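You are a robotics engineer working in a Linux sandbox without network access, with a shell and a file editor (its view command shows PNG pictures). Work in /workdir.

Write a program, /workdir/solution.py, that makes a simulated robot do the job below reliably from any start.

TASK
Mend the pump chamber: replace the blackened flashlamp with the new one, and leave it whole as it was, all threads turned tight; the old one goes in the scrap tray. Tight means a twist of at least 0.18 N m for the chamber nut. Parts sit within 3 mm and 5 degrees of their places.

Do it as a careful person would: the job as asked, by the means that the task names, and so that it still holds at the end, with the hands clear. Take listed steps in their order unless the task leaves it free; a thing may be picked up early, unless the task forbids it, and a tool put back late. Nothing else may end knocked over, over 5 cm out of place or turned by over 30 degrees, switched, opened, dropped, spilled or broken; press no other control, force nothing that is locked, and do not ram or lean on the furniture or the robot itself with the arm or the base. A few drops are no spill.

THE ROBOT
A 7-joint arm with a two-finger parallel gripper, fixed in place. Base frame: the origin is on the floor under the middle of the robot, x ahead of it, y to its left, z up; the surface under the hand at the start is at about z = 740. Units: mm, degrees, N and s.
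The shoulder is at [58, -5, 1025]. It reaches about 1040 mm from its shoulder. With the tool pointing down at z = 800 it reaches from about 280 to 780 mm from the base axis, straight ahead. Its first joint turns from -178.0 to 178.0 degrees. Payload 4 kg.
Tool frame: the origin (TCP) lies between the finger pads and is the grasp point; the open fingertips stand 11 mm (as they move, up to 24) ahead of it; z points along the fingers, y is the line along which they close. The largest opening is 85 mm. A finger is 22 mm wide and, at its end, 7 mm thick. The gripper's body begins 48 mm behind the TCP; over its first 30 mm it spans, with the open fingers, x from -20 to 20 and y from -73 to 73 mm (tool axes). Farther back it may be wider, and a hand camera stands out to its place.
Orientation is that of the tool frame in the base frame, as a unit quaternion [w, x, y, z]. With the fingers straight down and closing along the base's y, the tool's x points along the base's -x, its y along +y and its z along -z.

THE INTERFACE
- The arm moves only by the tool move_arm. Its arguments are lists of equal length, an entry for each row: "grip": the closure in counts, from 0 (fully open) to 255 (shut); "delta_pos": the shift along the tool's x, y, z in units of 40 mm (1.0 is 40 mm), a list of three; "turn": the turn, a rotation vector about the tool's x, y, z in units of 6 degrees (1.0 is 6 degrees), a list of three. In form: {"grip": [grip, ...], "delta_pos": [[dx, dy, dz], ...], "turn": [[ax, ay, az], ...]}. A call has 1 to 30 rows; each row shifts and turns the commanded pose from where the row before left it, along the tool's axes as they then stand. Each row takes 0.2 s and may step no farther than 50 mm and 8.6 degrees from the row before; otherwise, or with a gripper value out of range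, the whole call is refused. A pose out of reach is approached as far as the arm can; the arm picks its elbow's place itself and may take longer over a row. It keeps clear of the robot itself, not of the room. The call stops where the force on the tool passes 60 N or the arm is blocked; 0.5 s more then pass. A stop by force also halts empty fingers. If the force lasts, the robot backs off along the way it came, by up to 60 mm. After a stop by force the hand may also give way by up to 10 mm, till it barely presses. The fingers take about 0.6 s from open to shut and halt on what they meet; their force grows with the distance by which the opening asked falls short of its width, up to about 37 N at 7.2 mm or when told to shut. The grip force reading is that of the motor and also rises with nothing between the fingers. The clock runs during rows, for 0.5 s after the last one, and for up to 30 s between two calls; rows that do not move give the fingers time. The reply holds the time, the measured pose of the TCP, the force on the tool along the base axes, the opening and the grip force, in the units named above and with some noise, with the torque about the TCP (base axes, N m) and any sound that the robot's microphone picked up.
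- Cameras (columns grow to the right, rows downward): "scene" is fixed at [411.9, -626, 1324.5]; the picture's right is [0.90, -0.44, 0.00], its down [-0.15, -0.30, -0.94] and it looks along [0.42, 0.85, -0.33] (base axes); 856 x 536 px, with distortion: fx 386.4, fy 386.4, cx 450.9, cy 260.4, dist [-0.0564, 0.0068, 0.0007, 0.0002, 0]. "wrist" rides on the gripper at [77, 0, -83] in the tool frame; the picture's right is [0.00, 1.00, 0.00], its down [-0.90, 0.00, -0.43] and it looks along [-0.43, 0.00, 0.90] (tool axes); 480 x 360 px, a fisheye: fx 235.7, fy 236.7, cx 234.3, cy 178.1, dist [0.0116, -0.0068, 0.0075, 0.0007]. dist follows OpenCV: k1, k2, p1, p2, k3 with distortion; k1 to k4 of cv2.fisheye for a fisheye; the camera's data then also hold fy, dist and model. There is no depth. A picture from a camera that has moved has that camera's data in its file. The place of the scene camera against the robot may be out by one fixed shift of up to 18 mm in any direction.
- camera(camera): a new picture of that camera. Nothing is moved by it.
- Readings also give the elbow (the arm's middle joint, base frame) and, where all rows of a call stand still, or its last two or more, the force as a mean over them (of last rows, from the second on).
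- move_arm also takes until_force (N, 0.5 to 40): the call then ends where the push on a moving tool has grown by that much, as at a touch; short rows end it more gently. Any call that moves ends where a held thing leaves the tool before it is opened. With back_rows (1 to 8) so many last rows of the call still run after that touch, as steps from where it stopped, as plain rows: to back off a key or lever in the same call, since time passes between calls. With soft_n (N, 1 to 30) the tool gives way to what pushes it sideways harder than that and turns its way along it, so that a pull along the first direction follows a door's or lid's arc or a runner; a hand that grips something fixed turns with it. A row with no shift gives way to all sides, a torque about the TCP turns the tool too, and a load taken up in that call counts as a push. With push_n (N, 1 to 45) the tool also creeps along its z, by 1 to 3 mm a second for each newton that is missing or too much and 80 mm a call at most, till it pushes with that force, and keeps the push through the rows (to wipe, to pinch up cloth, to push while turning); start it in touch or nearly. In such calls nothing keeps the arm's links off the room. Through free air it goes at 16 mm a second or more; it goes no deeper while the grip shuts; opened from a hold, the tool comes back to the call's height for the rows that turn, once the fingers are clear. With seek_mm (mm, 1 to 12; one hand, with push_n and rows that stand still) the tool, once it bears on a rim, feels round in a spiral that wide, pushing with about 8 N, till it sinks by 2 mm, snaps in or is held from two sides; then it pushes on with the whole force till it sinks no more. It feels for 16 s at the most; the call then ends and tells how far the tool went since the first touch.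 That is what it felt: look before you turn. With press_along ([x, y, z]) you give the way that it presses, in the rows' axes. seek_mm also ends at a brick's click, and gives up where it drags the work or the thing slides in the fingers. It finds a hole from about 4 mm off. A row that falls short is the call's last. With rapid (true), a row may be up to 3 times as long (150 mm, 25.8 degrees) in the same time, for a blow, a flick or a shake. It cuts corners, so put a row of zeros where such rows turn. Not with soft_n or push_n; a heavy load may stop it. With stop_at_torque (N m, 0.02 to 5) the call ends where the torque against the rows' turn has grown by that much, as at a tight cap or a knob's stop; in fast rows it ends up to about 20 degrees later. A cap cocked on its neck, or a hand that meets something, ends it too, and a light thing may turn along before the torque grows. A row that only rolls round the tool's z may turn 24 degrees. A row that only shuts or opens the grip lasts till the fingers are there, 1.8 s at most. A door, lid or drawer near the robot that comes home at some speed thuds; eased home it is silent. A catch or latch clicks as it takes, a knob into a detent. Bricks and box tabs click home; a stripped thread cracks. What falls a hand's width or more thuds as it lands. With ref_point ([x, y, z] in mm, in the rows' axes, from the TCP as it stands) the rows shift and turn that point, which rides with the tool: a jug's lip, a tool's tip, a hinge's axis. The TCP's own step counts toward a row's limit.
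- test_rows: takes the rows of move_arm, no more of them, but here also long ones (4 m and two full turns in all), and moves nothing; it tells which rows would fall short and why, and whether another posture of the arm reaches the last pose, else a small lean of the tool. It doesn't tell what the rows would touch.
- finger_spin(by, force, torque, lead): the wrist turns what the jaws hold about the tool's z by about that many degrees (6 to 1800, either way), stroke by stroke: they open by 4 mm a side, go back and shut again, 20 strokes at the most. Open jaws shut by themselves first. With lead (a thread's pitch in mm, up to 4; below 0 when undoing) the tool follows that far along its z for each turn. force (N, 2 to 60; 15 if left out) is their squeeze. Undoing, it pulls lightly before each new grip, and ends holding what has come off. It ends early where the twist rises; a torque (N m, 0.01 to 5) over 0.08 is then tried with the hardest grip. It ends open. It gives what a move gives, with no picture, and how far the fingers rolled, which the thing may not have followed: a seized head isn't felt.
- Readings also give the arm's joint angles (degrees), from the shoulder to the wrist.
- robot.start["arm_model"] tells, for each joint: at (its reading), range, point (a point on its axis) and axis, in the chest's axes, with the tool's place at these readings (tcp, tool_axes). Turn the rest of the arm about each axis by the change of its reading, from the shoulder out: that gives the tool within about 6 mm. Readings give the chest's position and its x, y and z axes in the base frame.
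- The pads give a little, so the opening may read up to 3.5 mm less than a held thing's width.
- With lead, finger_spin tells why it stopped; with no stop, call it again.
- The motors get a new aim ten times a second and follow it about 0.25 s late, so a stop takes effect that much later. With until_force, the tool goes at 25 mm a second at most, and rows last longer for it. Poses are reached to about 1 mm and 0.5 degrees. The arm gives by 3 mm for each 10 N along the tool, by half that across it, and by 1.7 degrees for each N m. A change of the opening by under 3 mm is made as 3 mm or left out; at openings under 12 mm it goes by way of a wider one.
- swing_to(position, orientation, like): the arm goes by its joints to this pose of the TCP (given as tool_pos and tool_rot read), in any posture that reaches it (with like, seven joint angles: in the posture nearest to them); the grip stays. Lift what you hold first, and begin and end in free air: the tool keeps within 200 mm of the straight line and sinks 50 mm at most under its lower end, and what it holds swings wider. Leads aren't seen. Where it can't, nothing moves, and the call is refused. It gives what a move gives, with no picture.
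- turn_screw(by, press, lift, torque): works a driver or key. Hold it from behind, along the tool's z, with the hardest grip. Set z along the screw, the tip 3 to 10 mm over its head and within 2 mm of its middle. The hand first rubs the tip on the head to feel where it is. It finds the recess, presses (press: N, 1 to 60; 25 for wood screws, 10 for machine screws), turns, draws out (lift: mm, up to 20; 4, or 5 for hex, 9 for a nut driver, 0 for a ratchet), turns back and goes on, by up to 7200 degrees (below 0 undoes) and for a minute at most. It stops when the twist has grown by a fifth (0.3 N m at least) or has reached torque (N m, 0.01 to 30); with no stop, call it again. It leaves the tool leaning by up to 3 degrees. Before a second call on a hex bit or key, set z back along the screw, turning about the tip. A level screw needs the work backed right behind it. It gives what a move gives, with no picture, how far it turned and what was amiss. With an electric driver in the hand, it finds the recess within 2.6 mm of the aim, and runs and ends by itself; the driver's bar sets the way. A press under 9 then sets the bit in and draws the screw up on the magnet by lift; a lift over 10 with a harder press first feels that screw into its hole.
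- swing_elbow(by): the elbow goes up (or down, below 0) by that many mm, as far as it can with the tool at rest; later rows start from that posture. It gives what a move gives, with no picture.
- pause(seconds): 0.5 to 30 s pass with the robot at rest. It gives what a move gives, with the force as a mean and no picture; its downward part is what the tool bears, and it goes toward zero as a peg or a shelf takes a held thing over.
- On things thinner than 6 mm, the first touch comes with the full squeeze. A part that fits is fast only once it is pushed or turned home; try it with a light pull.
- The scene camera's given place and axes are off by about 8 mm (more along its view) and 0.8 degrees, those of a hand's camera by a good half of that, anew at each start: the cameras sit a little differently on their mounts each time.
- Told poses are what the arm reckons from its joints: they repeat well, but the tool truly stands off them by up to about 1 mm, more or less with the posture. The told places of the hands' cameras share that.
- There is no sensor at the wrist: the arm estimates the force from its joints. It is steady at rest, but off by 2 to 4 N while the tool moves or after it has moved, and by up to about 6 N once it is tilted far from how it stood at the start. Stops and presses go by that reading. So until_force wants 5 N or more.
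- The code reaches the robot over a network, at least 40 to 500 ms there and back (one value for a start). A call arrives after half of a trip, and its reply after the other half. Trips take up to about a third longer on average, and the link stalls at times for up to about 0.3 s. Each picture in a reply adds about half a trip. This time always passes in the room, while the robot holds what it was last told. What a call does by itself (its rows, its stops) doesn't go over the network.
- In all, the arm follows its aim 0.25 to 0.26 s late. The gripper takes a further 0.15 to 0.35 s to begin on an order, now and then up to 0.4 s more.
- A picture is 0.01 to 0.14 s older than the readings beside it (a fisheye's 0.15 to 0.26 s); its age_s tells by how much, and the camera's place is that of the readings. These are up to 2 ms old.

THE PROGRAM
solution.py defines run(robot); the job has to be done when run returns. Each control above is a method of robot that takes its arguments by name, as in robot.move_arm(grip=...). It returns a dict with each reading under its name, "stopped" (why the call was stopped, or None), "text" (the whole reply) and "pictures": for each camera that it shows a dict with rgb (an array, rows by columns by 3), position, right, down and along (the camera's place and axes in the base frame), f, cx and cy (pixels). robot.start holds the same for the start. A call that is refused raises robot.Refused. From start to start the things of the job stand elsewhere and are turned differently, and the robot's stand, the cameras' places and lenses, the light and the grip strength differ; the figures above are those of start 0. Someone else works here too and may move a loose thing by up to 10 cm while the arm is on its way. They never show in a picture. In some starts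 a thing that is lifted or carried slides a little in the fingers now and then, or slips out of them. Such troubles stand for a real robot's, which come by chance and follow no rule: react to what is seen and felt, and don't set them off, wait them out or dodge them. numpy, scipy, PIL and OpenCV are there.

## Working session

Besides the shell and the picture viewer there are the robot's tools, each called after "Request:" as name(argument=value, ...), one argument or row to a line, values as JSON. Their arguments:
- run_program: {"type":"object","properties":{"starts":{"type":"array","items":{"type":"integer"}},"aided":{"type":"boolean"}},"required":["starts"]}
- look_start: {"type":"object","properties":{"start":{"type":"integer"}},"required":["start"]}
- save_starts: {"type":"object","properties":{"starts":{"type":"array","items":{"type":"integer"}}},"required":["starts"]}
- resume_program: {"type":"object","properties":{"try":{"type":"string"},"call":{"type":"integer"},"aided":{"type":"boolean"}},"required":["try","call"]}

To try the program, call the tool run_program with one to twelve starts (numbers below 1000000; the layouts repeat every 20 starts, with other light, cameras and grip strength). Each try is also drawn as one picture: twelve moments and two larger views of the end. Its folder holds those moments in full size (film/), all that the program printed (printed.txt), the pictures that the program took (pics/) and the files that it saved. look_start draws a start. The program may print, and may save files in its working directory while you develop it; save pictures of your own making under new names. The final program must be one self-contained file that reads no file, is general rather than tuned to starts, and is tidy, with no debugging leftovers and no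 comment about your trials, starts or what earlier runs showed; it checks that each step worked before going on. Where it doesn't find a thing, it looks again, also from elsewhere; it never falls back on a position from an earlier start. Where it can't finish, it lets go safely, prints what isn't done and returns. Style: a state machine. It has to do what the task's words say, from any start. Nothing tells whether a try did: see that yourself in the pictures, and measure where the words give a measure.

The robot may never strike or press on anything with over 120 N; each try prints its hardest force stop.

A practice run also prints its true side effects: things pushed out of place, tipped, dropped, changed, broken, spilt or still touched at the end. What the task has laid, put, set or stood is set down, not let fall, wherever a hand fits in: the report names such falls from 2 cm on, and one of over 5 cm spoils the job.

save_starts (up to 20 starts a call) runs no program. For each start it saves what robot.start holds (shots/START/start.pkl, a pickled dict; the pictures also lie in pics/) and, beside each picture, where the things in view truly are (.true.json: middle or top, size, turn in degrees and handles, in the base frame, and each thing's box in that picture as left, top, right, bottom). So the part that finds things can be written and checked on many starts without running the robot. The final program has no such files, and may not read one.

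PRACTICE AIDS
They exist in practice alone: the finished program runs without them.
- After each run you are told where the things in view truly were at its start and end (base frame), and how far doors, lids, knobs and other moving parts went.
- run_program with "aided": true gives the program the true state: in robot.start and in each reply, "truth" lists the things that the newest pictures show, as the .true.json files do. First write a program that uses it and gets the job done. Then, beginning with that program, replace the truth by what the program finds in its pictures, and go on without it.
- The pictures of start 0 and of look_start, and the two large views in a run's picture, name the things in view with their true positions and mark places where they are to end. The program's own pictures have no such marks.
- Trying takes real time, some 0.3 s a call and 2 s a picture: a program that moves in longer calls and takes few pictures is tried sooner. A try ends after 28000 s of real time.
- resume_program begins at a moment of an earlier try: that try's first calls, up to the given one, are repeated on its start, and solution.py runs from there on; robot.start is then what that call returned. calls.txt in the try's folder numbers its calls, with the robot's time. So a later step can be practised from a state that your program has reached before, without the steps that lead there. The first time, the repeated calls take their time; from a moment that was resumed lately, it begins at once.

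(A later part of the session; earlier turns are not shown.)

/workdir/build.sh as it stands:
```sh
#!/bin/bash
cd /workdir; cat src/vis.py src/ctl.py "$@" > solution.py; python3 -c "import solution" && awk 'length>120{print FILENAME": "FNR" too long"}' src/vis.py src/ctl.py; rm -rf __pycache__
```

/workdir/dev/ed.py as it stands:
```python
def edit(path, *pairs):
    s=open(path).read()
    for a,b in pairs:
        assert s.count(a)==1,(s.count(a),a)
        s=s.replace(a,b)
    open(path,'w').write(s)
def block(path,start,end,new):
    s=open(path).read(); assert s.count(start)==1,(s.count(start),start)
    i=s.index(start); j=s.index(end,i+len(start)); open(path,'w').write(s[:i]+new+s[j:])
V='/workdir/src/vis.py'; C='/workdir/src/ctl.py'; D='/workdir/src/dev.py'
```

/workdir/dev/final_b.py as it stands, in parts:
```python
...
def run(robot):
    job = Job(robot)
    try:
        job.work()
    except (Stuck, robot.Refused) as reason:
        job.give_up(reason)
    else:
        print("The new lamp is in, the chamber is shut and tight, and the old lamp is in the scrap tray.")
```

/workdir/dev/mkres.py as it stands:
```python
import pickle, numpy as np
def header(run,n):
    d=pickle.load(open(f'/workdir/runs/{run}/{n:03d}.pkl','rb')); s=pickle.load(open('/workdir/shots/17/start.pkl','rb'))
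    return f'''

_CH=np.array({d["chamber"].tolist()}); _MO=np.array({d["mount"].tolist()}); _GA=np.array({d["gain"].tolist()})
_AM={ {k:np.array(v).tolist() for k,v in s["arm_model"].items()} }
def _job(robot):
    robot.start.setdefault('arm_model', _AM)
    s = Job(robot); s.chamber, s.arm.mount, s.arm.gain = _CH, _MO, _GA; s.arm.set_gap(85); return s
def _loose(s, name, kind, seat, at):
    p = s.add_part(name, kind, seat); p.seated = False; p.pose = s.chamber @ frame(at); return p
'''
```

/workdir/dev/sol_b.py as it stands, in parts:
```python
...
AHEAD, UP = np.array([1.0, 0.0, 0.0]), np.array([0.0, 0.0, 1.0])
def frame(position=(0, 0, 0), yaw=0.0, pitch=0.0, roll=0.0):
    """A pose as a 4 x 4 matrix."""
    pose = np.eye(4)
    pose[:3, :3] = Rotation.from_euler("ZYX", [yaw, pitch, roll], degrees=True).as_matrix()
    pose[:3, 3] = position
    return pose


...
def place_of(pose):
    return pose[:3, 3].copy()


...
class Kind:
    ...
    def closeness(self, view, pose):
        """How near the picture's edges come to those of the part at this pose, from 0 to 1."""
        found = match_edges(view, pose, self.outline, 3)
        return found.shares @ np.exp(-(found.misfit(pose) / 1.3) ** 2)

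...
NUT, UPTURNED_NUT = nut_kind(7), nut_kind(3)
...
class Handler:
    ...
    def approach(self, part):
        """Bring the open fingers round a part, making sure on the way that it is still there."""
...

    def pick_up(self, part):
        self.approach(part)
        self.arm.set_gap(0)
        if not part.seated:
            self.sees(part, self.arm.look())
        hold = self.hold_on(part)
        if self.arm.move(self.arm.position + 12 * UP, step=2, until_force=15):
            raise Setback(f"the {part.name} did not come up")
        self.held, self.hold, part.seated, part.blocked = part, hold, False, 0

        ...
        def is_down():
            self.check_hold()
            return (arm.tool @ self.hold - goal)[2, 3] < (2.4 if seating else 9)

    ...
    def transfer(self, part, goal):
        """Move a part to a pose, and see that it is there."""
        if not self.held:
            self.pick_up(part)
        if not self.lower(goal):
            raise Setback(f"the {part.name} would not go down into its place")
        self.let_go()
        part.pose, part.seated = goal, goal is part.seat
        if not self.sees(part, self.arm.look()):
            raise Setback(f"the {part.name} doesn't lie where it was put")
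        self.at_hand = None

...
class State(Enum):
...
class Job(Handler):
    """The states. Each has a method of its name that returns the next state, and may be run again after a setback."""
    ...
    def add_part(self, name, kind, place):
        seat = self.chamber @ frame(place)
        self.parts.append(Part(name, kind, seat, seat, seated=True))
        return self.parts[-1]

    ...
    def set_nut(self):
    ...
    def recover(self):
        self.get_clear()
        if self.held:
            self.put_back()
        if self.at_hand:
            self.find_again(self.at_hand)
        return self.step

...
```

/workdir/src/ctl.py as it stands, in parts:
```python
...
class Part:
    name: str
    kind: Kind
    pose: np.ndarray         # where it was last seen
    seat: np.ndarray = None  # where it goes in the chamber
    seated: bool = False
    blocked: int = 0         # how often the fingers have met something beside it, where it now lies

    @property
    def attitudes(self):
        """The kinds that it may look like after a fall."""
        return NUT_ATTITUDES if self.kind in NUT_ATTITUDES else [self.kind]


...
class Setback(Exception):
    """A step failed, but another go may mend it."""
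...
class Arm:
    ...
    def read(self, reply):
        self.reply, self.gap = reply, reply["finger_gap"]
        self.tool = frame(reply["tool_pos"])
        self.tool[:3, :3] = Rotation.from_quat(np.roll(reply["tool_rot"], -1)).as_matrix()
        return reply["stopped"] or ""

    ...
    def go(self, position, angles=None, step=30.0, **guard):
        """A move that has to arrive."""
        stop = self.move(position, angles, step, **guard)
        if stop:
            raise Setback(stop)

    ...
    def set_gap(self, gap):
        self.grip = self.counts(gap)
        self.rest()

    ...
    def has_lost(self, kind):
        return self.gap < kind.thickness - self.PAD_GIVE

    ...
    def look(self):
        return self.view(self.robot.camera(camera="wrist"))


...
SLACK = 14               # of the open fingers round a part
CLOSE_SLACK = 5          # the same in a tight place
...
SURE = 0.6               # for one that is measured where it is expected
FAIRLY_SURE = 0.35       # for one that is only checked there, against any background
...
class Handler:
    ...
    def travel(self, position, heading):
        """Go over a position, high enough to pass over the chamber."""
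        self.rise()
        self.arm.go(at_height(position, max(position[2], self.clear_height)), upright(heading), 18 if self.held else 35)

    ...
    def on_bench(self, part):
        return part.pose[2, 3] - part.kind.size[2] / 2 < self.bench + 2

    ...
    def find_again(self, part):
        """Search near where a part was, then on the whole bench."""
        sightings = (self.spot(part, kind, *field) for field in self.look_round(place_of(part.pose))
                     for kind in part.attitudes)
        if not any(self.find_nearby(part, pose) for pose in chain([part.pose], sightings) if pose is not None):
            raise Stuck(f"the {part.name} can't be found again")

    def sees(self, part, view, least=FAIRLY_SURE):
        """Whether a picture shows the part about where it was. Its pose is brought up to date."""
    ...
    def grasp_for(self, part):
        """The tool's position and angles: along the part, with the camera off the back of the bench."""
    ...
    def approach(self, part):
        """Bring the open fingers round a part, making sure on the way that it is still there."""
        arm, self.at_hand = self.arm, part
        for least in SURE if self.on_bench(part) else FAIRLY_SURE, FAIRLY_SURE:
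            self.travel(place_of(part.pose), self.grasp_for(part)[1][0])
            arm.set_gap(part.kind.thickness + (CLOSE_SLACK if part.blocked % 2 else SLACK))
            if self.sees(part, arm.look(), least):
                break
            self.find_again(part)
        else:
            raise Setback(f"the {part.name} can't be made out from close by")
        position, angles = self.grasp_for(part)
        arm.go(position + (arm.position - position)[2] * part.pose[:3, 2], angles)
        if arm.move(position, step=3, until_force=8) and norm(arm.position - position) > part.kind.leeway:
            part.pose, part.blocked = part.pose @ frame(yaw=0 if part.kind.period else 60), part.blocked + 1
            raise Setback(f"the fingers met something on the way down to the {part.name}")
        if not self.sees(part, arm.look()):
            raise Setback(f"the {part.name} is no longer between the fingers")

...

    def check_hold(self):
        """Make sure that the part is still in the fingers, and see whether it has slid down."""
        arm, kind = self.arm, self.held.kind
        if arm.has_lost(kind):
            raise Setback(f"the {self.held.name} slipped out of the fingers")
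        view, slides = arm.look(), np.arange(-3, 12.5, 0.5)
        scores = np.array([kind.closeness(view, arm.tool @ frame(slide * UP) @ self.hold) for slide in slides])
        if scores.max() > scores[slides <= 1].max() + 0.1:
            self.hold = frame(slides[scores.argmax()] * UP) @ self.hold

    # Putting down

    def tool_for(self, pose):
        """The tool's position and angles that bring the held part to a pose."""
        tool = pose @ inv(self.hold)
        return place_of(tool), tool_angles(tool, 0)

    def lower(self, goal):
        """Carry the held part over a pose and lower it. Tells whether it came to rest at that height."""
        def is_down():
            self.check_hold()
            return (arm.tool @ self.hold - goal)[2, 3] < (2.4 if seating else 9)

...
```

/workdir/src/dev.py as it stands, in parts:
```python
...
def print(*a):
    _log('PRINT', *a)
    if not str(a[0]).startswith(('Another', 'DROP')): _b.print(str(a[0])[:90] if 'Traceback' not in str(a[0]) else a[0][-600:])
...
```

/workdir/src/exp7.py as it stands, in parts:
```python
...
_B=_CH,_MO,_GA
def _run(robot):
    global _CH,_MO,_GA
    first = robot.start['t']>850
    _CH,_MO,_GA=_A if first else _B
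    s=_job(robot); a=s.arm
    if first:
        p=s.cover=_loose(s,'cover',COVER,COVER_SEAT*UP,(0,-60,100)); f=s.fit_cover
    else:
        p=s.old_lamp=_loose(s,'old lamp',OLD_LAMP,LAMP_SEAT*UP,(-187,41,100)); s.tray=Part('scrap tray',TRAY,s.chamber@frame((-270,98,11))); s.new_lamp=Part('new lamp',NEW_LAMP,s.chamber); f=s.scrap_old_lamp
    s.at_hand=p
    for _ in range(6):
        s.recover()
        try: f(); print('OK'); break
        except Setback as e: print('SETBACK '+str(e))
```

```bash
cd /workdir/dev && python3 - <<'E'
from ed import *
block(C,'''        arm, self.at_hand = self.arm, part
        for least in''','''        position, angles = self.grasp_for(part)
        arm.go(position + (arm''','''        def shows_from_above(least):
            self.travel(place_of(part.pose), self.grasp_for(part)[1][0])
            arm.set_gap(part.kind.thickness + (CLOSE_SLACK if part.blocked % 2 else SLACK))
            return self.sees(part, arm.look(), least)

        arm, self.at_hand = self.arm, part
        seen = shows_from_above(SURE if self.on_bench(part) else FAIRLY_SURE)
        if not seen:
            self.find_again(part)
            seen = shows_from_above(FAIRLY_SURE)  # shiny brass may mirror other colours from here
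''')
edit(C,('''        if not self.sees(part, arm.look()):
            raise Setback(f"the {part.name} is no longer''','''        if seen and not self.sees(part, arm.look()):
            raise Setback(f"the {part.name} is no longer'''),
('''    blocked: int = 0         # how often the fingers have met something beside it, where it now lies
''','''    blocked: int = 0         # how often the fingers have met something beside it, where it now lies
    regrips: int = 2         # how often it may still be taken anew for having slid
'''))
block(C,'''    def check_hold(self):''','''    # Putting down''','''    def check_hold(self, exact):
        """Make sure that the part is still in the fingers, and see whether it has slid.

        A slide forwards looks like one downwards, so a part that has to be set exactly is then taken anew.
        """
        arm, part = self.arm, self.held
        if arm.has_lost(part.kind):
            raise Setback(f"the {part.name} slipped out of the fingers")
        view, slides = arm.look(), np.arange(-3, 14.5, 0.5)
        scores = np.array([part.kind.closeness(view, arm.tool @ frame(slide * UP) @ self.hold) for slide in slides])
        if scores.max() > scores[slides <= 1].max() + 0.1:
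            self.hold = frame(slides[scores.argmax()] * UP) @ self.hold
            if exact and part.regrips:
                part.regrips -= 1
                raise Setback(f"the {part.name} has slid in the fingers")

''')
s=open(C).read(); s=s.replace('self.check_hold()','self.check_hold(seating)'); open(C,'w').write(s)
import glob
P=[int(f[-13:-10]) for f in sorted(glob.glob('../runs/048_start5004/pics/*_wrist.png'))]
cams=[l.split()[:2] for l in open('../runs/048_start5004/calls.txt') if 'camera' in l]
print(len(P),len(cams),P[:3])
for n in 376,379,382,391: print(n,cams[P.index(n)-(len(P)-len(cams))])
E
sed -n '/def lower/,/def let_go/p' ../src/ctl.py; grep -n 'hold reflector' -B3 -A3 ../runs/049_start5004/log.txt | tail -14 | cut -c1-160
```

```text
181 180 [0, 3, 5]
376 ['341', '1152.8']
379 ['344', '1157.6']
382 ['346', '1163.5']
391 ['355', '1174.3']
    def lower(self, goal):
        """Carry the held part over a pose and lower it. Tells whether it came to rest at that height."""
        def is_down():
            self.check_hold(seating)
            return (arm.tool @ self.hold - goal)[2, 3] < (2.4 if seating else 9)

        arm, seating = self.arm, goal is self.held.seat
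        self.rise()
        self.check_hold(seating)
        position, angles = self.tool_for(goal)
        self.travel(position, angles[0])
        headroom = (self.held.kind.size[2] + 2) * UP
        for nudge in NUDGES if seating else NUDGES[:1]:
            self.check_hold(seating)
            position, angles = self.tool_for(goal @ frame((*nudge, 0)))
            bottom = position - 14 * UP
            touched = arm.move(position + headroom, angles, step=3, until_force=8) or arm.touch(bottom)
            if seating and not is_down():
                arm.rub(goal[:3, 1])
                touched = arm.touch(bottom)
            if touched and is_down():
                return True
            arm.go(at_height(arm.position, max(arm.position[2] + 3, position[2] + headroom[2])), step=5)
        return False

    def let_go(self):
62-  669.4 sees transfer reflector loose #45 True q 0.99 shift [0.81, -0.6] true-est [0.5, -0.2, 0.3] yaw -90.0 tilt 0
63-  669.4 STATE -> READ_POLARITY
--
86-  758.9 sees approach reflector loose #62 True q 0.99 shift [0.12, 0.03] true-est [0.3, -0.3, 0.3] yaw -90.0 tilt 0
87-  766.5 sees approach reflector loose #63 True q 0.97 shift [-0.19, 0.15] true-est [0.5, -0.4, 0.3] yaw -90.0 tilt 0
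88-  768.9 sees pick_up reflector loose #64 True q 0.97 shift [-0.25, -0.04] true-est [-0.2, -0.4, 0.3] yaw -90.0 tilt 0
89:  773.8 hold reflector #65 [-0.37, 28.1] pitch 0.0 z 90.0 None true-est [0.4, -0.1, 0.3] yaw -90.0 tilt 0
90:  777.2 hold reflector #66 [-0.37, 28.1] pitch 0.0 z 102.5 None true-est [0.2, -0.1, -0.2] yaw -90.0 tilt 0
91-  788.5 touch True [0.47, -0.65, 14.3] [-1.5, -0.8, 0.6]
92:  788.5 hold reflector #67 [-0.37, 28.1] pitch 0.0 z 39.3 None true-est [-0.2, -0.4, -0.0] yaw -90.0 tilt 0
93:  788.5 hold reflector #68 [-0.37, 28.1] pitch 0.0 z 39.3 None true-est [-0.2, -0.4, -0.0] yaw -90.0 tilt 0
94-  788.5 lower reflector True dz 0.3
95-  794.9 sees transfer reflector seated #69 True q 0.63 shift [1.31, -1.05] true-est [0.3, -0.9, 0.3] yaw -90.0 tilt 0
96-  806.0 touch True [0.17, 0.68, 20.0] [-1.2, -0.1, 1.5]
```

```bash
cd /workdir/dev && python3 - <<'E'
from ed import *
from mkres import header
edit(C,('''def check_hold(self, exact):''','''def check_hold(self, seating):'''),
('''        A slide forwards looks like one downwards, so a part that has to be set exactly is then taken anew.''',
 '''        On a nut, a slide forwards looks like one downwards, so one that is bound for its stud is then taken anew.'''),
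('''if exact and part.regrips:''','''if seating and part.kind is NUT and part.regrips:'''))
open('/workdir/src/exp8.py','w').write(header('049_start5004',60)+'''
def _run(robot):
    held = robot.start['t']<1170
    robot.start.setdefault('arm_model', _AM)
    s = Job(robot); s.chamber, s.arm.mount, s.arm.gain = _CH, _MO, _GA
    o=s.add_part('nut',NUT,(81,0,74)); n=s.add_part('nut',NUT,(-81,0,74)); s.nuts_off=[n]; s.at_hand=n; s.step=st=State.SET_NUT
    if held:
        s.arm.grip=255; n.seated=False; n.pose=frame((509.3,139.1,746.7),76); s.held,s.hold=n,frame((.53,0,18.65),roll=180)
    else:
        s.arm.set_gap(40); s.recover()
    for _ in range(6):
        try: st=s.set_nut()
        except Setback as e: print('SETBACK '+str(e)); s.recover()
        if st is not State.SET_NUT: print('OK',); break
''')
E
cd /workdir && ./build.sh src/dev.py src/exp8.py
```

```text
(no output)
```

Request:
resume_program(
  try="048_start5004",
  call=346,
  aided=true,
)

```text
start 5004: the program ran to its end; ended at 1291 s after 78 calls; force stops 0; side effects: none; picture: runs/050_start5004/film.png
truly, at the start (base frame, mm): new flashlamp middle [518.0, -173.0, 746.0], turned -1.0 degrees; chamber cover middle [490.0, -20.0, 783.0], turned -90.0 degrees; chamber nut middle [490.0, 61.0, 808.0], turned -90.0 degrees; chamber nut middle [490.0, -101.0, 808.0], turned -90.0 degrees; scrap tray top [602.0, 165.0, 744.0], turned -73.0 degrees; pump chamber leaflet middle [804.0, -133.0, 873.0], turned -84.0 degrees; scrap tray middle [602.0, 165.0, 751.0], turned -73.0 degrees
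truly, at the end (base frame, mm): chamber cover middle [490.0, -20.0, 783.0], turned -90.0 degrees; chamber nut middle [490.0, 61.0, 814.0], turned 128.0 degrees; chamber nut middle [490.0, -101.0, 808.0], turned 34.0 degrees; blackened flashlamp middle [608.0, 167.0, 750.0], turned -73.0 degrees; scrap tray top [606.0, 166.0, 744.0], turned -72.0 degrees; scrap tray middle [606.0, 166.0, 751.0], turned -72.0 degrees; blue lens cap middle [459.0, 392.0, 746.0], turned -90.0 degrees; red lens cap middle [523.0, 392.0, 746.0], turned -90.0 degrees; yellow lens cap middle [395.0, 392.0, 746.0], turned -90.0 degrees; purple lens cap middle [587.0, 392.0, 746.0], turned -90.0 degrees; pump chamber leaflet middle [804.0, -133.0, 873.0], turned -84.0 degrees; green lens cap middle [651.0, 392.0, 746.0], turned -90.0 degrees; microscope leaflet middle [801.0, 310.0, 873.0], turned 90.0 degrees
OK
```

Request:
resume_program(
  try="048_start5004",
  call=355,
  aided=true,
)

```text
start 5004: the program ran to its end; ended at 1305 s after 79 calls; force stops 0; side effects: none; picture: runs/051_start5004/film.png
truly, at the start (base frame, mm): new flashlamp middle [518.0, -173.0, 746.0], turned -1.0 degrees; chamber cover middle [490.0, -20.0, 783.0], turned -90.0 degrees; chamber nut middle [490.0, 61.0, 808.0], turned -90.0 degrees; chamber nut middle [490.0, -101.0, 808.0], turned -90.0 degrees; scrap tray top [602.0, 165.0, 744.0], turned -73.0 degrees; pump chamber leaflet middle [804.0, -133.0, 873.0], turned -84.0 degrees; scrap tray middle [602.0, 165.0, 751.0], turned -73.0 degrees
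truly, at the end (base frame, mm): chamber cover middle [490.0, -20.0, 783.0], turned -90.0 degrees; chamber nut middle [490.0, 61.0, 814.0], turned -122.0 degrees; chamber nut middle [490.0, -101.0, 808.0], turned 34.0 degrees; blackened flashlamp middle [607.0, 167.0, 750.0], turned -73.0 degrees; scrap tray top [602.0, 165.0, 744.0], turned -73.0 degrees; scrap tray middle [602.0, 165.0, 751.0], turned -73.0 degrees; blue lens cap middle [459.0, 392.0, 746.0], turned -90.0 degrees; red lens cap middle [523.0, 392.0, 746.0], turned -90.0 degrees; yellow lens cap middle [395.0, 392.0, 746.0], turned -90.0 degrees; purple lens cap middle [587.0, 392.0, 746.0], turned -90.0 degrees; pump chamber leaflet middle [804.0, -133.0, 873.0], turned -84.0 degrees; green lens cap middle [651.0, 392.0, 746.0], turned -90.0 degrees; microscope leaflet middle [801.0, 310.0, 873.0], turned 90.0 degrees
OK
```

```bash
cd /workdir; for r in 050 051; do grep -v touch runs/${r}_start5004/log.txt | cut -c1-165 | head -32; echo; done
```

```text
 1170.8 sees shows_from_above nut loose #1 False q 0.03 shift [-0.57, -8.03] true-est [46.7, -49.1, 6.3] yaw 128.0 tilt 90
 1178.6 nearby nut (7,) #4 [-116.02, 69.15, 14.88] [-0.0, -35.23, 32.53] q 0.47 true-est [-3.0, -5.9, -1.6] yaw 128.0 tilt 90
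 1178.6 nearby nut (3,) #4 [-116.07, 67.88, 18.98] [0.0, -18.99, 27.76] q 0.45 true-est [-1.7, -5.9, -5.7] yaw 128.0 tilt 90
 1178.6 nearby nut (7, -7) #4 [-111.69, 66.77, 11.14] [37.38, -0.51, -0.0] q 0.65 true-est [-0.6, -1.5, 2.2] yaw 128.0 tilt 90
 1191.0 nearby nut (7,) #8 [-114.63, 69.3, 18.31] [35.97, -46.59, -10.34] q 0.53 true-est [-3.1, -4.5, -5.0] yaw 128.0 tilt 90
 1191.0 nearby nut (3,) #8 [-112.72, 64.95, 5.3] [35.97, 30.99, 9.46] q 0.51 true-est [1.2, -2.6, 8.0] yaw 128.0 tilt 90
 1191.0 nearby nut (7, -7) #8 [-111.86, 66.75, 12.73] [38.31, 0.45, 0.0] q 0.81 true-est [-0.6, -1.7, 0.6] yaw 128.0 tilt 90
 1191.0 found nut #8 [-111.86, 66.75, 13.0] 38.31 true-est [-0.6, -1.7, 0.3] yaw 128.0 tilt 90
 1197.8 sees shows_from_above nut loose #9 True q 0.84 shift [0.19, -0.22] true-est [-0.8, -1.5, 0.3] yaw 128.0 tilt 90
 1206.6 sees approach nut loose #10 True q 0.64 shift [0.36, 0.12] true-est [-1.1, -1.6, 0.3] yaw 128.0 tilt 90
 1208.2 sees pick_up nut loose #11 True q 0.89 shift [0.15, -0.16] true-est [-1.3, -1.5, 0.3] yaw 129.0 tilt 90
 1213.2 hold nut #12 [0.44, 19.3] pitch 0.0 z 100.8 None true-est [-1.8, -1.6, 0.5] yaw 129.0 tilt 90
 1215.9 hold nut #13 [0.44, 19.3] pitch 0.0 z 101.3 None true-est [-0.1, -1.8, 0.0] yaw -180.0 tilt 90
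 1224.2 hold nut #14 [0.44, 19.3] pitch 0.0 z 73.9 None true-est [0.1, -1.4, 0.4] yaw 180.0 tilt 90
 1224.2 lower nut True dz -0.1
 1259.3 nearby nut (7,) #17 [-48.01, -1.17, 67.6] [-0.0, 1.81, 0.28] q 0.99 true-est [0.4, 0.1, 0.7] yaw 128.0 tilt 0
 1259.3 nearby nut (3,) #17 [-48.01, -1.03, 71.41] [0.0, 2.55, 0.29] q 0.64 true-est [0.3, 0.1, -3.1] yaw 128.0 tilt 0
 1259.3 nearby nut (7, -7) #17 [32.25, -1.18, 56.67] [66.75, 6.15, -0.0] q 0.45 true-est [1.5, -48.7, 11.6] yaw 34.0 tilt 0
 1259.3 found nut #17 [-48.01, -1.17, 67.6] 89.94 true-est [0.4, 0.1, 0.7] yaw 128.0 tilt 0
 1259.3 STATE -> SET_NUT
 1267.6 sees shows_from_above nut loose #18 True q 0.98 shift [0.32, 0.1] true-est [0.1, -0.0, 0.7] yaw 128.0 tilt 0
 1271.6 sees approach nut loose #19 True q 0.95 shift [-0.19, -0.15] true-est [0.3, 0.1, 0.7] yaw 128.0 tilt 0
 1273.5 sees pick_up nut loose #20 True q 0.9 shift [0.22, 0.01] true-est [0.0, 0.1, 0.7] yaw 128.0 tilt 0
 1277.2 hold nut #21 [0.03, 19.03] pitch 0.0 z 95.28 None true-est [0.6, 0.1, 1.0] yaw 128.0 tilt 0
 1278.7 hold nut #22 [0.03, 19.03] pitch 0.0 z 95.07 None true-est [0.3, 0.0, 1.2] yaw 128.0 tilt 2
 1285.5 hold nut #23 [0.03, 19.03] pitch 0.0 z 73.37 None true-est [0.0, 0.0, 0.9] yaw 128.0 tilt 0
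 1285.5 hold nut #24 [0.03, 19.03] pitch 0.0 z 73.37 None true-est [0.0, 0.0, 0.9] yaw 128.0 tilt 0
 1285.5 lower nut True dz -0.63
 1290.5 sees transfer nut seated #25 True q 0.99 shift [-0.11, -0.1] true-est [0.3, 0.2, 0.3] yaw 128.0 tilt 0
 1290.5 STATE -> RUN_DOWN_NUT
 1290.5 PRINT OK
 1290.5 END chamber cover [-0.08, 0.27, 43.3] -90.0 0

 1187.2 nearby nut (7,) #3 [-61.51, -5.3, 61.79] [-0.0, 15.05, 2.88] q 0.42 true-est [3.5, 3.6, 12.5] yaw -6.0 tilt 90
 1187.2 nearby nut (3,) #3 [-62.76, -2.43, 70.38] [0.0, -10.5, -4.83] q 0.45 true-est [0.6, 2.3, 3.9] yaw -6.0 tilt 90
 1187.2 nearby nut (7, -7) #3 [-63.16, -2.25, 73.66] [83.19, -0.04, 0.0] q 0.68 true-est [0.5, 1.9, 0.6] yaw -6.0 tilt 90
 1187.2 found nut #3 [-63.16, -2.25, 73.66] -96.81 true-est [0.5, 1.9, 0.6] yaw -6.0 tilt 90
 1187.2 STATE -> SET_NUT
 1196.3 sees shows_from_above nut loose #4 False q 0.08 shift [0.01, -0.18] true-est [0.5, 1.9, 0.6] yaw -6.0 tilt 90
 1205.8 nearby nut (7,) #7 [-62.16, -2.94, 69.89] [-96.81, -13.77, 4.88] q 0.47 true-est [1.2, 2.9, 4.4] yaw -6.0 tilt 90
 1205.8 nearby nut (3,) #7 [-62.51, -4.54, 64.58] [0.0, -8.62, 2.68] q 0.47 true-est [2.7, 2.6, 9.7] yaw -6.0 tilt 90
 1205.8 nearby nut (7, -7) #7 [-63.33, -2.29, 73.74] [-96.65, 0.34, 0.0] q 0.68 true-est [0.5, 1.8, 0.6] yaw -6.0 tilt 90
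 1205.8 found nut #7 [-63.33, -2.29, 73.74] -96.65 true-est [0.5, 1.8, 0.6] yaw -6.0 tilt 90
 1214.7 sees shows_from_above nut loose #8 False q 0.03 shift [0.28, -0.25] true-est [0.5, 1.8, 0.6] yaw -6.0 tilt 90
 1220.1 sees pick_up nut loose #9 False q 0.11 shift [0.13, -0.12] true-est [0.5, 1.8, 0.6] yaw -6.0 tilt 90
 1223.8 hold nut #10 [0.11, 19.36] pitch 0.0 z 101.14 None true-est [-0.1, 2.2, 0.2] yaw -6.0 tilt 90
 1230.3 hold nut #11 [0.11, 19.36] pitch 0.0 z 101.14 None true-est [0.2, -2.6, 0.2] yaw -176.0 tilt 90
 1238.7 hold nut #12 [0.11, 19.36] pitch 0.0 z 73.84 None true-est [0.1, -2.0, 0.5] yaw -177.0 tilt 90
 1238.7 lower nut True dz -0.16
 1273.7 nearby nut (7,) #15 [-48.05, -0.56, 67.4] [0.0, 2.09, -0.0] q 0.96 true-est [0.8, 0.0, 0.9] yaw -122.0 tilt 0
 1273.7 nearby nut (3,) #15 [-48.06, -0.41, 71.21] [0.0, 2.78, 0.03] q 0.59 true-est [0.6, 0.0, -2.9] yaw -122.0 tilt 0
 1273.7 nearby nut (7, -7) #15 [32.14, -0.93, 56.69] [66.95, 3.43, 0.0] q 0.41 true-est [1.2, -48.8, 11.6] yaw 34.0 tilt 0
 1273.7 found nut #15 [-48.05, -0.56, 67.4] 89.94 true-est [0.8, 0.0, 0.9] yaw -122.0 tilt 0
 1273.7 STATE -> SET_NUT
 1282.5 sees shows_from_above nut loose #16 True q 0.97 shift [0.11, 0.07] true-est [0.7, -0.0, 0.9] yaw -122.0 tilt 0
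 1286.5 sees approach nut loose #17 True q 0.95 shift [-0.15, 0.02] true-est [0.8, -0.1, 0.9] yaw -122.0 tilt 0
 1288.2 sees pick_up nut loose #18 True q 0.92 shift [-0.02, 0.06] true-est [-0.2, -0.1, 0.9] yaw -122.0 tilt 0
 1291.8 hold nut #19 [-0.17, 18.81] pitch 0.0 z 95.0 None true-est [0.7, -0.4, 1.3] yaw -122.0 tilt 0
 1293.3 hold nut #20 [-0.17, 18.81] pitch 0.0 z 95.49 None true-est [0.5, 0.0, 0.8] yaw -122.0 tilt 2
 1300.2 hold nut #21 [-0.17, 18.81] pitch 0.0 z 72.99 None true-est [0.1, -0.3, 1.3] yaw -122.0 tilt 0
 1300.2 hold nut #22 [-0.17, 18.81] pitch 0.0 z 72.99 None true-est [0.1, -0.3, 1.3] yaw -122.0 tilt 0
 1300.2 lower nut True dz -1.01
 1305.2 sees transfer nut seated #23 True q 0.98 shift [0.0, -0.55] true-est [0.2, 0.6, 0.3] yaw -122.0 tilt 0
 1305.2 STATE -> RUN_DOWN_NUT
 1305.2 PRINT OK
```

```bash
cd /workdir/dev && python3 - <<'E'
from ed import *
edit(C,('''    def pick_up(self, part):
        self.approach(part)
''','''    def pick_up(self, part):
        if self.held is part:
            return
        self.approach(part)
'''),
('''        if not self.held:
            self.pick_up(part)
''','''        self.pick_up(part)
'''))
E
cd /workdir && ./build.sh src/dev.py src/exp8.py
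```

```text
(no output)
```

Request:
resume_program(
  try="048_start5004",
  call=346,
  aided=true,
)

```text
start 5004: the program ran to its end; ended at 1185 s after 18 calls; force stops 0; side effects: none; picture: runs/052_start5004/film.png
truly, at the start (base frame, mm): new flashlamp middle [518.0, -173.0, 746.0], turned -1.0 degrees; chamber cover middle [490.0, -20.0, 783.0], turned -90.0 degrees; chamber nut middle [490.0, 61.0, 808.0], turned -90.0 degrees; chamber nut middle [490.0, -101.0, 808.0], turned -90.0 degrees; scrap tray top [602.0, 165.0, 744.0], turned -73.0 degrees; pump chamber leaflet middle [804.0, -133.0, 873.0], turned -84.0 degrees; scrap tray middle [602.0, 165.0, 751.0], turned -73.0 degrees
truly, at the end (base frame, mm): chamber cover middle [490.0, -20.0, 783.0], turned -90.0 degrees; chamber nut middle [490.0, 61.0, 814.0], turned 81.0 degrees; chamber nut middle [490.0, -101.0, 808.0], turned 34.0 degrees; blackened flashlamp middle [607.0, 167.0, 750.0], turned -73.0 degrees; scrap tray top [602.0, 165.0, 744.0], turned -73.0 degrees; scrap tray middle [602.0, 165.0, 751.0], turned -73.0 degrees; blue lens cap middle [459.0, 392.0, 746.0], turned -90.0 degrees; red lens cap middle [523.0, 392.0, 746.0], turned -90.0 degrees; yellow lens cap middle [395.0, 392.0, 746.0], turned -90.0 degrees; purple lens cap middle [587.0, 392.0, 746.0], turned -90.0 degrees; pump chamber leaflet middle [804.0, -133.0, 873.0], turned -84.0 degrees; green lens cap middle [651.0, 392.0, 746.0], turned -90.0 degrees; microscope leaflet middle [801.0, 310.0, 873.0], turned 90.0 degrees
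OK
```

```bash
cd /workdir; for r in 052; do grep -v touch runs/${r}_start5004/log.txt | cut -c1-150 | head -32; echo; done
```

```text
 1163.5 hold nut #1 [0.53, 18.65] pitch 0.0 z 94.45 None true-est [0.5, -1.3, 0.9] yaw 81.0 tilt 0
 1164.8 hold nut #2 [0.53, 18.65] pitch 0.0 z 94.95 None true-est [-0.1, -1.9, 1.4] yaw 80.0 tilt 0
 1170.8 hold nut #3 [0.53, 18.65] pitch 0.0 z 76.55 None true-est [-0.3, -1.8, 1.8] yaw 80.0 tilt 0
 1179.8 hold nut #4 [0.53, 18.65] pitch 0.0 z 73.15 None true-est [0.0, -0.7, 1.2] yaw 80.0 tilt 0
 1179.8 lower nut True dz -0.85
 1184.6 sees transfer nut seated #5 True q 0.98 shift [-0.14, -0.7] true-est [0.3, 0.8, 0.3] yaw 81.0 tilt 0
 1184.6 STATE -> RUN_DOWN_NUT
 1184.6 PRINT OK
 1184.6 END chamber cover [-0.08, 0.27, 43.3] -90.0 0
 1184.6 END chamber nut [-81.08, 0.19, 74.3] 81.0 0
 1184.6 END chamber nut [80.92, 0.35, 68.3] 34.0 0
 1184.6 END blackened flashlamp [-187.19, 117.09, 10.3] -73.0 49
 1184.6 END scrap tray [-185.19, 112.09, 11.3] -73.0 0
```

```bash
cd /workdir/dev && python3 - <<'E'
import glob,re,numpy as np,collections
D=collections.defaultdict(list)
for f in sorted(glob.glob('../runs/0[345]*/log.txt')):
    L=open(f).read()
    for m in re.finditer(r'lower ([a-z ]+) True dz (\S+)\n.*sees transfer [a-z ]+ seated #\d+ True',L): D[m[1]].append(float(m[2]))
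for k,v in D.items(): print(k,len(v),np.round(np.percentile(v,[0,5,25,50,75,95,100]),1))
E
```

```text
new lamp 27 [-3.2 -0.4 -0.1  0.   0.1  0.2  0.3]
reflector 24 [-1.2 -0.4 -0.1  0.1  0.2  0.3  0.6]
cover 23 [-0.3 -0.2 -0.1  0.   0.2  0.3  0.5]
nut 55 [-6.  -1.  -0.4 -0.2  0.1  0.2  0.6]
```

```bash
cd /workdir; grep -E -B9 -A3 'lower nut True dz -(5|6)\.' runs/0[345]*/log.txt | grep -B10 -A2 'transfer nut seated' | cut -c6-190 | head -30; cd dev; python3 - <<'E'
from ed import *
edit(C,('''        def is_down():
            self.check_hold(seating)
            return (arm.tool @ self.hold - goal)[2, 3] < (2.4 if seating else 9)
''','''        def height_left():
            self.check_hold(seating)
            return (arm.tool @ self.hold - goal)[2, 3]
'''),
('if seating and not is_down():','if seating and height_left() > 1:'),
('if touched and is_down():','if touched and height_left() < (1.8 if seating else 9):'))
E
```

```text
030_start28/log.txt-  911.8 sees transfer cover seated #104 True q 0.99 shift [0.05, -0.02] true-est [-0.5, 0.3, -0.9] yaw -90.0 tilt 0
030_start28/log.txt-  911.8 STATE -> SET_NUT
030_start28/log.txt-  916.2 sees approach nut loose #105 True q 0.81 shift [0.19, -0.35] true-est [-0.4, 0.6, -0.4] yaw 53.0 tilt 0
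030_start28/log.txt-  924.8 sees approach nut loose #106 True q 0.9 shift [-0.1, 0.04] true-est [-0.4, 0.5, -0.4] yaw 53.0 tilt 0
030_start28/log.txt-  926.5 sees pick_up nut loose #107 True q 0.87 shift [-0.12, -0.03] true-est [-0.2, 0.6, -0.4] yaw 53.0 tilt 0
030_start28/log.txt-  931.4 hold nut #108 [0.1, 18.0] pitch 0.0 z 94.9 None true-est [-0.5, 0.7, -0.3] yaw 53.0 tilt 0
030_start28/log.txt-  934.0 hold nut #109 [0.1, 27.0] pitch 0.0 z 86.0 None true-est [-0.0, 0.0, 10.6] yaw -6.0 tilt 0
030_start28/log.txt-  941.6 touch False [0.54, 0.2, 1.0] [-0.1, 1.0, 0.8]
030_start28/log.txt-  941.6 hold nut #110 [0.1, 27.0] pitch 0.0 z 68.0 None true-est [-1.0, 0.2, 10.6] yaw -6.0 tilt 0
030_start28/log.txt:  941.6 lower nut True dz -6.0
030_start28/log.txt-  946.4 sees transfer nut seated #111 True q 1.0 shift [-0.11, 0.12] true-est [-0.3, 0.2, -0.4] yaw -10.0 tilt 0
030_start28/log.txt-  946.4 STATE -> RUN_DOWN_NUT
030_start28/log.txt-  948.8 sees approach nut seated #112 True q 1.0 shift [0.1, -0.1] true-est [-0.4, 0.3, -0.4] yaw -10.0 tilt 0
```

```bash
cd /workdir/dev && python3 - <<'E'
from ed import *
edit(C,('''    except (Stuck, robot.Refused) as reason:
''','''    except (Stuck, robot.Refused, ValueError, cv2.error) as reason:
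'''))
E
cd /workdir && ./build.sh && cp solution.py dev/final_c.py && md5sum solution.py && diff dev/final_b.py solution.py | grep -c '^[<>]'
```

```text
2419fbaafe74165c4f175882cd6f3344  solution.py
57
```

Request:
run_program(
  starts=[5010,5011,5012,5013,5014,5015,5016,5017,5018,5019,5020,5024],
)

```text
start 5010: the program ran to its end; ended at 1585 s after 430 calls; force stops 0; side effects: none; picture: runs/053_start5010/film.png
truly, at the start (base frame, mm): new flashlamp middle [631.0, -120.0, 746.0], turned -136.0 degrees; chamber cover middle [540.0, -20.0, 783.0], turned -90.0 degrees; chamber nut middle [540.0, 61.0, 808.0], turned -90.0 degrees; chamber nut middle [540.0, -101.0, 808.0], turned -90.0 degrees; scrap tray top [658.0, 264.0, 744.0], turned -72.0 degrees; yellow lens cap middle [445.0, 392.0, 746.0], turned -90.0 degrees; blue lens cap middle [509.0, 392.0, 746.0], turned -90.0 degrees; red lens cap middle [573.0, 392.0, 746.0], turned -90.0 degrees; scrap tray middle [658.0, 264.0, 751.0], turned -72.0 degrees; purple lens cap middle [637.0, 392.0, 746.0], turned -90.0 degrees
truly, at the end (base frame, mm): chamber cover middle [540.0, -19.0, 783.0], turned -90.0 degrees; chamber nut middle [540.0, 61.0, 808.0], turned 41.0 degrees; chamber nut middle [540.0, -101.0, 808.0], turned 0.0 degrees; blackened flashlamp middle [656.0, 262.0, 750.0], turned -72.0 degrees; scrap tray top [658.0, 264.0, 744.0], turned -72.0 degrees; scrap tray middle [658.0, 264.0, 751.0], turned -72.0 degrees; pump chamber leaflet middle [860.0, -133.0, 873.0], turned -88.0 degrees
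The new lamp is in, the chamber is shut and tight, and the old lamp is in the scrap tray.

start 5011: the program ran to its end; ended at 1591 s after 431 calls; force stops 0; side effects: none; picture: runs/053_start5011/film.png
truly, at the start (base frame, mm): new flashlamp middle [652.0, -266.0, 746.0], turned 116.0 degrees; chamber cover middle [640.0, -70.0, 783.0], turned -90.0 degrees; chamber nut middle [640.0, 11.0, 808.0], turned -90.0 degrees; chamber nut middle [640.0, -151.0, 808.0], turned -90.0 degrees; scrap tray top [755.0, 207.0, 744.0], turned -75.0 degrees
truly, at the end (base frame, mm): chamber cover middle [640.0, -70.0, 783.0], turned -90.0 degrees; chamber nut middle [640.0, 11.0, 808.0], turned -81.0 degrees; chamber nut middle [640.0, -151.0, 808.0], turned 146.0 degrees; blackened flashlamp middle [753.0, 207.0, 750.0], turned -75.0 degrees; scrap tray top [755.0, 207.0, 744.0], turned -75.0 degrees; pump chamber leaflet middle [941.0, -174.0, 873.0], turned -90.0 degrees; scrap tray middle [755.0, 207.0, 751.0], turned -75.0 degrees
The new lamp is in, the chamber is shut and tight, and the old lamp is in the scrap tray.

start 5012: the program ran to its end; ended at 1632 s after 472 calls; force stops 0; side effects: none; picture: runs/053_start5012/film.png
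truly, at the start (base frame, mm): new flashlamp middle [661.0, -85.0, 746.0], turned 175.0 degrees; chamber cover middle [540.0, -70.0, 783.0], turned -90.0 degrees; chamber nut middle [540.0, 11.0, 808.0], turned -90.0 degrees; chamber nut middle [540.0, -151.0, 808.0], turned -90.0 degrees; scrap tray top [638.0, 200.0, 744.0], turned -68.0 degrees
truly, at the end (base frame, mm): chamber cover middle [540.0, -70.0, 783.0], turned -90.0 degrees; chamber nut middle [540.0, 11.0, 808.0], turned 103.0 degrees; chamber nut middle [540.0, -151.0, 808.0], turned -81.0 degrees; blackened flashlamp middle [636.0, 200.0, 750.0], turned -68.0 degrees; scrap tray top [638.0, 200.0, 744.0], turned -68.0 degrees; scrap tray middle [638.0, 200.0, 751.0], turned -68.0 degrees; pump chamber leaflet middle [844.0, -181.0, 873.0], turned -89.0 degrees
Another go to put back the cover: stopped in row 10: the held thing left the tool; the commanded pose is now the measured one
Another go to set the nuts on their studs: the nut is no longer between the fingers
The new lamp is in, the chamber is shut and tight, and the old lamp is in the scrap tray.

start 5013: the program ran to its end; ended at 1584 s after 439 calls; force stops 0; side effects: none; picture: runs/053_start5013/film.png
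truly, at the start (base frame, mm): new flashlamp middle [566.0, 8.0, 746.0], turned -87.0 degrees; chamber cover middle [440.0, 30.0, 783.0], turned -90.0 degrees; chamber nut middle [440.0, 111.0, 808.0], turned -90.0 degrees; chamber nut middle [440.0, -51.0, 808.0], turned -90.0 degrees; scrap tray top [501.0, 294.0, 744.0], turned -98.0 degrees; pump chamber leaflet middle [731.0, -75.0, 873.0], turned -93.0 degrees
truly, at the end (base frame, mm): chamber cover middle [440.0, 31.0, 783.0], turned -90.0 degrees; chamber nut middle [440.0, 111.0, 808.0], turned 91.0 degrees; chamber nut middle [440.0, -51.0, 808.0], turned 43.0 degrees; blackened flashlamp middle [506.0, 293.0, 750.0], turned -98.0 degrees; scrap tray top [501.0, 294.0, 744.0], turned -98.0 degrees; scrap tray middle [501.0, 294.0, 751.0], turned -98.0 degrees; pump chamber leaflet middle [731.0, -75.0, 873.0], turned -93.0 degrees
The new lamp is in, the chamber is shut and tight, and the old lamp is in the scrap tray.

start 5014: the program ran to its end; ended at 1643 s after 463 calls; force stops 0; side effects: none; picture: runs/053_start5014/film.png
truly, at the start (base frame, mm): new flashlamp middle [720.0, -61.0, 746.0], turned -96.0 degrees; chamber cover middle [590.0, 30.0, 783.0], turned -90.0 degrees; chamber nut middle [590.0, 111.0, 808.0], turned -90.0 degrees; chamber nut middle [590.0, -51.0, 808.0], turned -90.0 degrees; scrap tray top [700.0, 263.0, 744.0], turned -87.0 degrees
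truly, at the end (base frame, mm): chamber cover middle [591.0, 29.0, 783.0], turned -90.0 degrees; chamber nut middle [590.0, 111.0, 808.0], turned 41.0 degrees; chamber nut middle [590.0, -51.0, 808.0], turned 3.0 degrees; blackened flashlamp middle [701.0, 263.0, 750.0], turned -87.0 degrees; scrap tray top [700.0, 263.0, 744.0], turned -87.0 degrees; scrap tray middle [700.0, 263.0, 751.0], turned -87.0 degrees; pump chamber leaflet middle [877.0, -77.0, 873.0], turned -93.0 degrees
Another go to lay the old lamp in the scrap tray: the old lamp doesn't lie where it was put
The new lamp is in, the chamber is shut and tight, and the old lamp is in the scrap tray.

start 5015: the program ran to its end; ended at 1511 s after 431 calls; force stops 0; side effects: none; picture: runs/053_start5015/film.png
truly, at the start (base frame, mm): new flashlamp middle [489.0, -276.0, 746.0], turned 58.0 degrees; chamber cover middle [540.0, -20.0, 783.0], turned -90.0 degrees; chamber nut middle [540.0, 61.0, 808.0], turned -90.0 degrees; chamber nut middle [540.0, -101.0, 808.0], turned -90.0 degrees; scrap tray top [616.0, 217.0, 744.0], turned -63.0 degrees; yellow lens cap middle [445.0, 392.0, 746.0], turned -90.0 degrees; blue lens cap middle [509.0, 392.0, 746.0], turned -90.0 degrees; red lens cap middle [573.0, 392.0, 746.0], turned -90.0 degrees; scrap tray middle [616.0, 217.0, 751.0], turned -63.0 degrees; purple lens cap middle [637.0, 392.0, 746.0], turned -90.0 degrees
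truly, at the end (base frame, mm): chamber cover middle [540.0, -20.0, 783.0], turned -90.0 degrees; chamber nut middle [540.0, 61.0, 808.0], turned 24.0 degrees; chamber nut middle [540.0, -101.0, 808.0], turned -1.0 degrees; blackened flashlamp middle [619.0, 218.0, 750.0], turned -63.0 degrees; scrap tray top [616.0, 217.0, 744.0], turned -63.0 degrees; scrap tray middle [616.0, 217.0, 751.0], turned -63.0 degrees; pump chamber leaflet middle [825.0, -135.0, 873.0], turned -88.0 degrees
Another go to take off the nuts: stopped in row 25: the held thing left the tool; the commanded pose is now the measured one
The new lamp is in, the chamber is shut and tight, and the old lamp is in the scrap tray.

start 5016: the program ran to its end; ended at 1543 s after 434 calls; force stops 0; side effects: none; picture: runs/053_start5016/film.png
truly, at the start (base frame, mm): new flashlamp middle [479.0, -173.0, 746.0], turned 36.0 degrees; chamber cover middle [490.0, -20.0, 783.0], turned -90.0 degrees; chamber nut middle [490.0, 61.0, 808.0], turned -90.0 degrees; chamber nut middle [490.0, -101.0, 808.0], turned -90.0 degrees; scrap tray top [555.0, 221.0, 744.0], turned -70.0 degrees; pump chamber leaflet middle [806.0, -141.0, 873.0], turned -88.0 degrees; scrap tray middle [555.0, 221.0, 751.0], turned -70.0 degrees
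truly, at the end (base frame, mm): chamber cover middle [490.0, -20.0, 783.0], turned -90.0 degrees; chamber nut middle [490.0, 61.0, 808.0], turned 57.0 degrees; chamber nut middle [490.0, -101.0, 808.0], turned 17.0 degrees; blackened flashlamp middle [559.0, 221.0, 750.0], turned -70.0 degrees; scrap tray top [555.0, 221.0, 744.0], turned -70.0 degrees; scrap tray middle [555.0, 221.0, 751.0], turned -70.0 degrees; pump chamber leaflet middle [806.0, -141.0, 873.0], turned -88.0 degrees
The new lamp is in, the chamber is shut and tight, and the old lamp is in the scrap tray.

start 5017: the program ran to its end; ended at 1578 s after 449 calls; force stops 0; side effects: none; picture: runs/053_start5017/film.png
truly, at the start (base frame, mm): new flashlamp middle [381.0, -110.0, 746.0], turned -5.0 degrees; chamber cover middle [440.0, 30.0, 783.0], turned -90.0 degrees; chamber nut middle [440.0, 111.0, 808.0], turned -90.0 degrees; chamber nut middle [440.0, -51.0, 808.0], turned -90.0 degrees; scrap tray top [540.0, 169.0, 744.0], turned -83.0 degrees; yellow lens cap middle [345.0, 442.0, 746.0], turned -90.0 degrees; blue lens cap middle [409.0, 442.0, 746.0], turned -90.0 degrees; red lens cap middle [473.0, 442.0, 746.0], turned -90.0 degrees; purple lens cap middle [537.0, 442.0, 746.0], turned -90.0 degrees; green lens cap middle [601.0, 442.0, 746.0], turned -90.0 degrees; scrap tray middle [540.0, 169.0, 751.0], turned -83.0 degrees
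truly, at the end (base frame, mm): chamber cover middle [441.0, 30.0, 783.0], turned -90.0 degrees; chamber nut middle [440.0, 111.0, 808.0], turned 91.0 degrees; chamber nut middle [440.0, -51.0, 808.0], turned 42.0 degrees; blackened flashlamp middle [538.0, 169.0, 750.0], turned -83.0 degrees; scrap tray top [540.0, 169.0, 744.0], turned -83.0 degrees; scrap tray middle [540.0, 169.0, 751.0], turned -83.0 degrees; pump chamber leaflet middle [738.0, -79.0, 873.0], turned -89.0 degrees
Another go to take off the cover: stopped in row 8: the held thing left the tool; the commanded pose is now the measured one
The new lamp is in, the chamber is shut and tight, and the old lamp is in the scrap tray.

start 5018: the program ran to its end; ended at 1759 s after 450 calls; force stops 0; side effects: none; picture: runs/053_start5018/film.png
truly, at the start (base frame, mm): new flashlamp middle [571.0, 36.0, 746.0], turned 134.0 degrees; chamber cover middle [440.0, -20.0, 783.0], turned -90.0 degrees; chamber nut middle [440.0, 61.0, 808.0], turned -90.0 degrees; chamber nut middle [440.0, -101.0, 808.0], turned -90.0 degrees; scrap tray top [561.0, 256.0, 744.0], turned -67.0 degrees; pump chamber leaflet middle [744.0, -135.0, 873.0], turned -90.0 degrees
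truly, at the end (base frame, mm): chamber cover middle [440.0, -19.0, 783.0], turned -90.0 degrees; chamber nut middle [440.0, 61.0, 808.0], turned 77.0 degrees; chamber nut middle [440.0, -101.0, 808.0], turned -54.0 degrees; blackened flashlamp middle [562.0, 257.0, 750.0], turned -67.0 degrees; scrap tray top [561.0, 256.0, 744.0], turned -67.0 degrees; pump chamber leaflet middle [744.0, -135.0, 873.0], turned -90.0 degrees; scrap tray middle [561.0, 256.0, 751.0], turned -67.0 degrees
The new lamp is in, the chamber is shut and tight, and the old lamp is in the scrap tray.

start 5019: the program ran to its end; ended at 1543 s after 433 calls; force stops 0; side effects: none; picture: runs/053_start5019/film.png
truly, at the start (base frame, mm): new flashlamp middle [665.0, -132.0, 746.0], turned 81.0 degrees; chamber cover middle [540.0, -70.0, 783.0], turned -90.0 degrees; chamber nut middle [540.0, 11.0, 808.0], turned -90.0 degrees; chamber nut middle [540.0, -151.0, 808.0], turned -90.0 degrees; scrap tray top [669.0, 148.0, 744.0], turned -102.0 degrees; yellow lens cap middle [445.0, 342.0, 746.0], turned -90.0 degrees; blue lens cap middle [509.0, 342.0, 746.0], turned -90.0 degrees; red lens cap middle [573.0, 342.0, 746.0], turned -90.0 degrees; purple lens cap middle [637.0, 342.0, 746.0], turned -90.0 degrees; green lens cap middle [701.0, 342.0, 746.0], turned -90.0 degrees; scrap tray middle [669.0, 148.0, 751.0], turned -102.0 degrees
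truly, at the end (base frame, mm): chamber cover middle [540.0, -70.0, 783.0], turned -90.0 degrees; chamber nut middle [540.0, 11.0, 808.0], turned 40.0 degrees; chamber nut middle [540.0, -151.0, 808.0], turned 0.0 degrees; blackened flashlamp middle [671.0, 147.0, 750.0], turned -103.0 degrees; scrap tray top [669.0, 148.0, 744.0], turned -102.0 degrees; scrap tray middle [669.0, 148.0, 751.0], turned -102.0 degrees; pump chamber leaflet middle [831.0, -183.0, 873.0], turned -92.0 degrees
The new lamp is in, the chamber is shut and tight, and the old lamp is in the scrap tray.

start 5020: the program ran to its end; ended at 1569 s after 473 calls; force stops 0; side effects: none; picture: runs/053_start5020/film.png
truly, at the start (base frame, mm): new flashlamp middle [567.0, -98.0, 746.0], turned 57.0 degrees; chamber cover middle [440.0, -20.0, 783.0], turned -90.0 degrees; chamber nut middle [440.0, 61.0, 808.0], turned -90.0 degrees; chamber nut middle [440.0, -101.0, 808.0], turned -90.0 degrees; scrap tray top [435.0, 219.0, 744.0], turned -53.0 degrees; scrap tray middle [435.0, 219.0, 751.0], turned -53.0 degrees; blue lens cap middle [409.0, 392.0, 746.0], turned -90.0 degrees; yellow lens cap middle [345.0, 392.0, 746.0], turned -90.0 degrees; red lens cap middle [473.0, 392.0, 746.0], turned -90.0 degrees; purple lens cap middle [537.0, 392.0, 746.0], turned -90.0 degrees; green lens cap middle [601.0, 392.0, 746.0], turned -90.0 degrees; microscope leaflet middle [751.0, 310.0, 873.0], turned 90.0 degrees
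truly, at the end (base frame, mm): chamber cover middle [440.0, -20.0, 783.0], turned -90.0 degrees; chamber nut middle [440.0, 61.0, 808.0], turned 81.0 degrees; chamber nut middle [440.0, -101.0, 808.0], turned -34.0 degrees; blackened flashlamp middle [434.0, 218.0, 750.0], turned -53.0 degrees; scrap tray top [435.0, 219.0, 744.0], turned -53.0 degrees; scrap tray middle [435.0, 219.0, 751.0], turned -53.0 degrees; pump chamber leaflet middle [743.0, -136.0, 873.0], turned -92.0 degrees
Another go to take off the cover: stopped in row 8: the held thing left the tool; the commanded pose is now the measured one
Another go to set the nuts on their studs: the nut is no longer between the fingers
The new lamp is in, the chamber is shut and tight, and the old lamp is in the scrap tray.

start 5024: the program ran to its end; ended at 1665 s after 447 calls; force stops 0; side effects: none; picture: runs/053_start5024/film.png
truly, at the start (base frame, mm): new flashlamp middle [518.0, -173.0, 746.0], turned -1.0 degrees; chamber cover middle [490.0, -20.0, 783.0], turned -90.0 degrees; chamber nut middle [490.0, 61.0, 808.0], turned -90.0 degrees; chamber nut middle [490.0, -101.0, 808.0], turned -90.0 degrees; scrap tray top [602.0, 165.0, 744.0], turned -73.0 degrees
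truly, at the end (base frame, mm): chamber cover middle [490.0, -20.0, 783.0], turned -90.0 degrees; chamber nut middle [490.0, 61.0, 808.0], turned 64.0 degrees; chamber nut middle [490.0, -101.0, 808.0], turned 22.0 degrees; blackened flashlamp middle [601.0, 165.0, 750.0], turned -74.0 degrees; scrap tray top [602.0, 165.0, 744.0], turned -73.0 degrees; scrap tray middle [602.0, 165.0, 751.0], turned -73.0 degrees; pump chamber leaflet middle [804.0, -133.0, 873.0], turned -84.0 degrees
Another go to put back the reflector: the reflector is no longer between the fingers
The new lamp is in, the chamber is shut and tight, and the old lamp is in the scrap tray.
```

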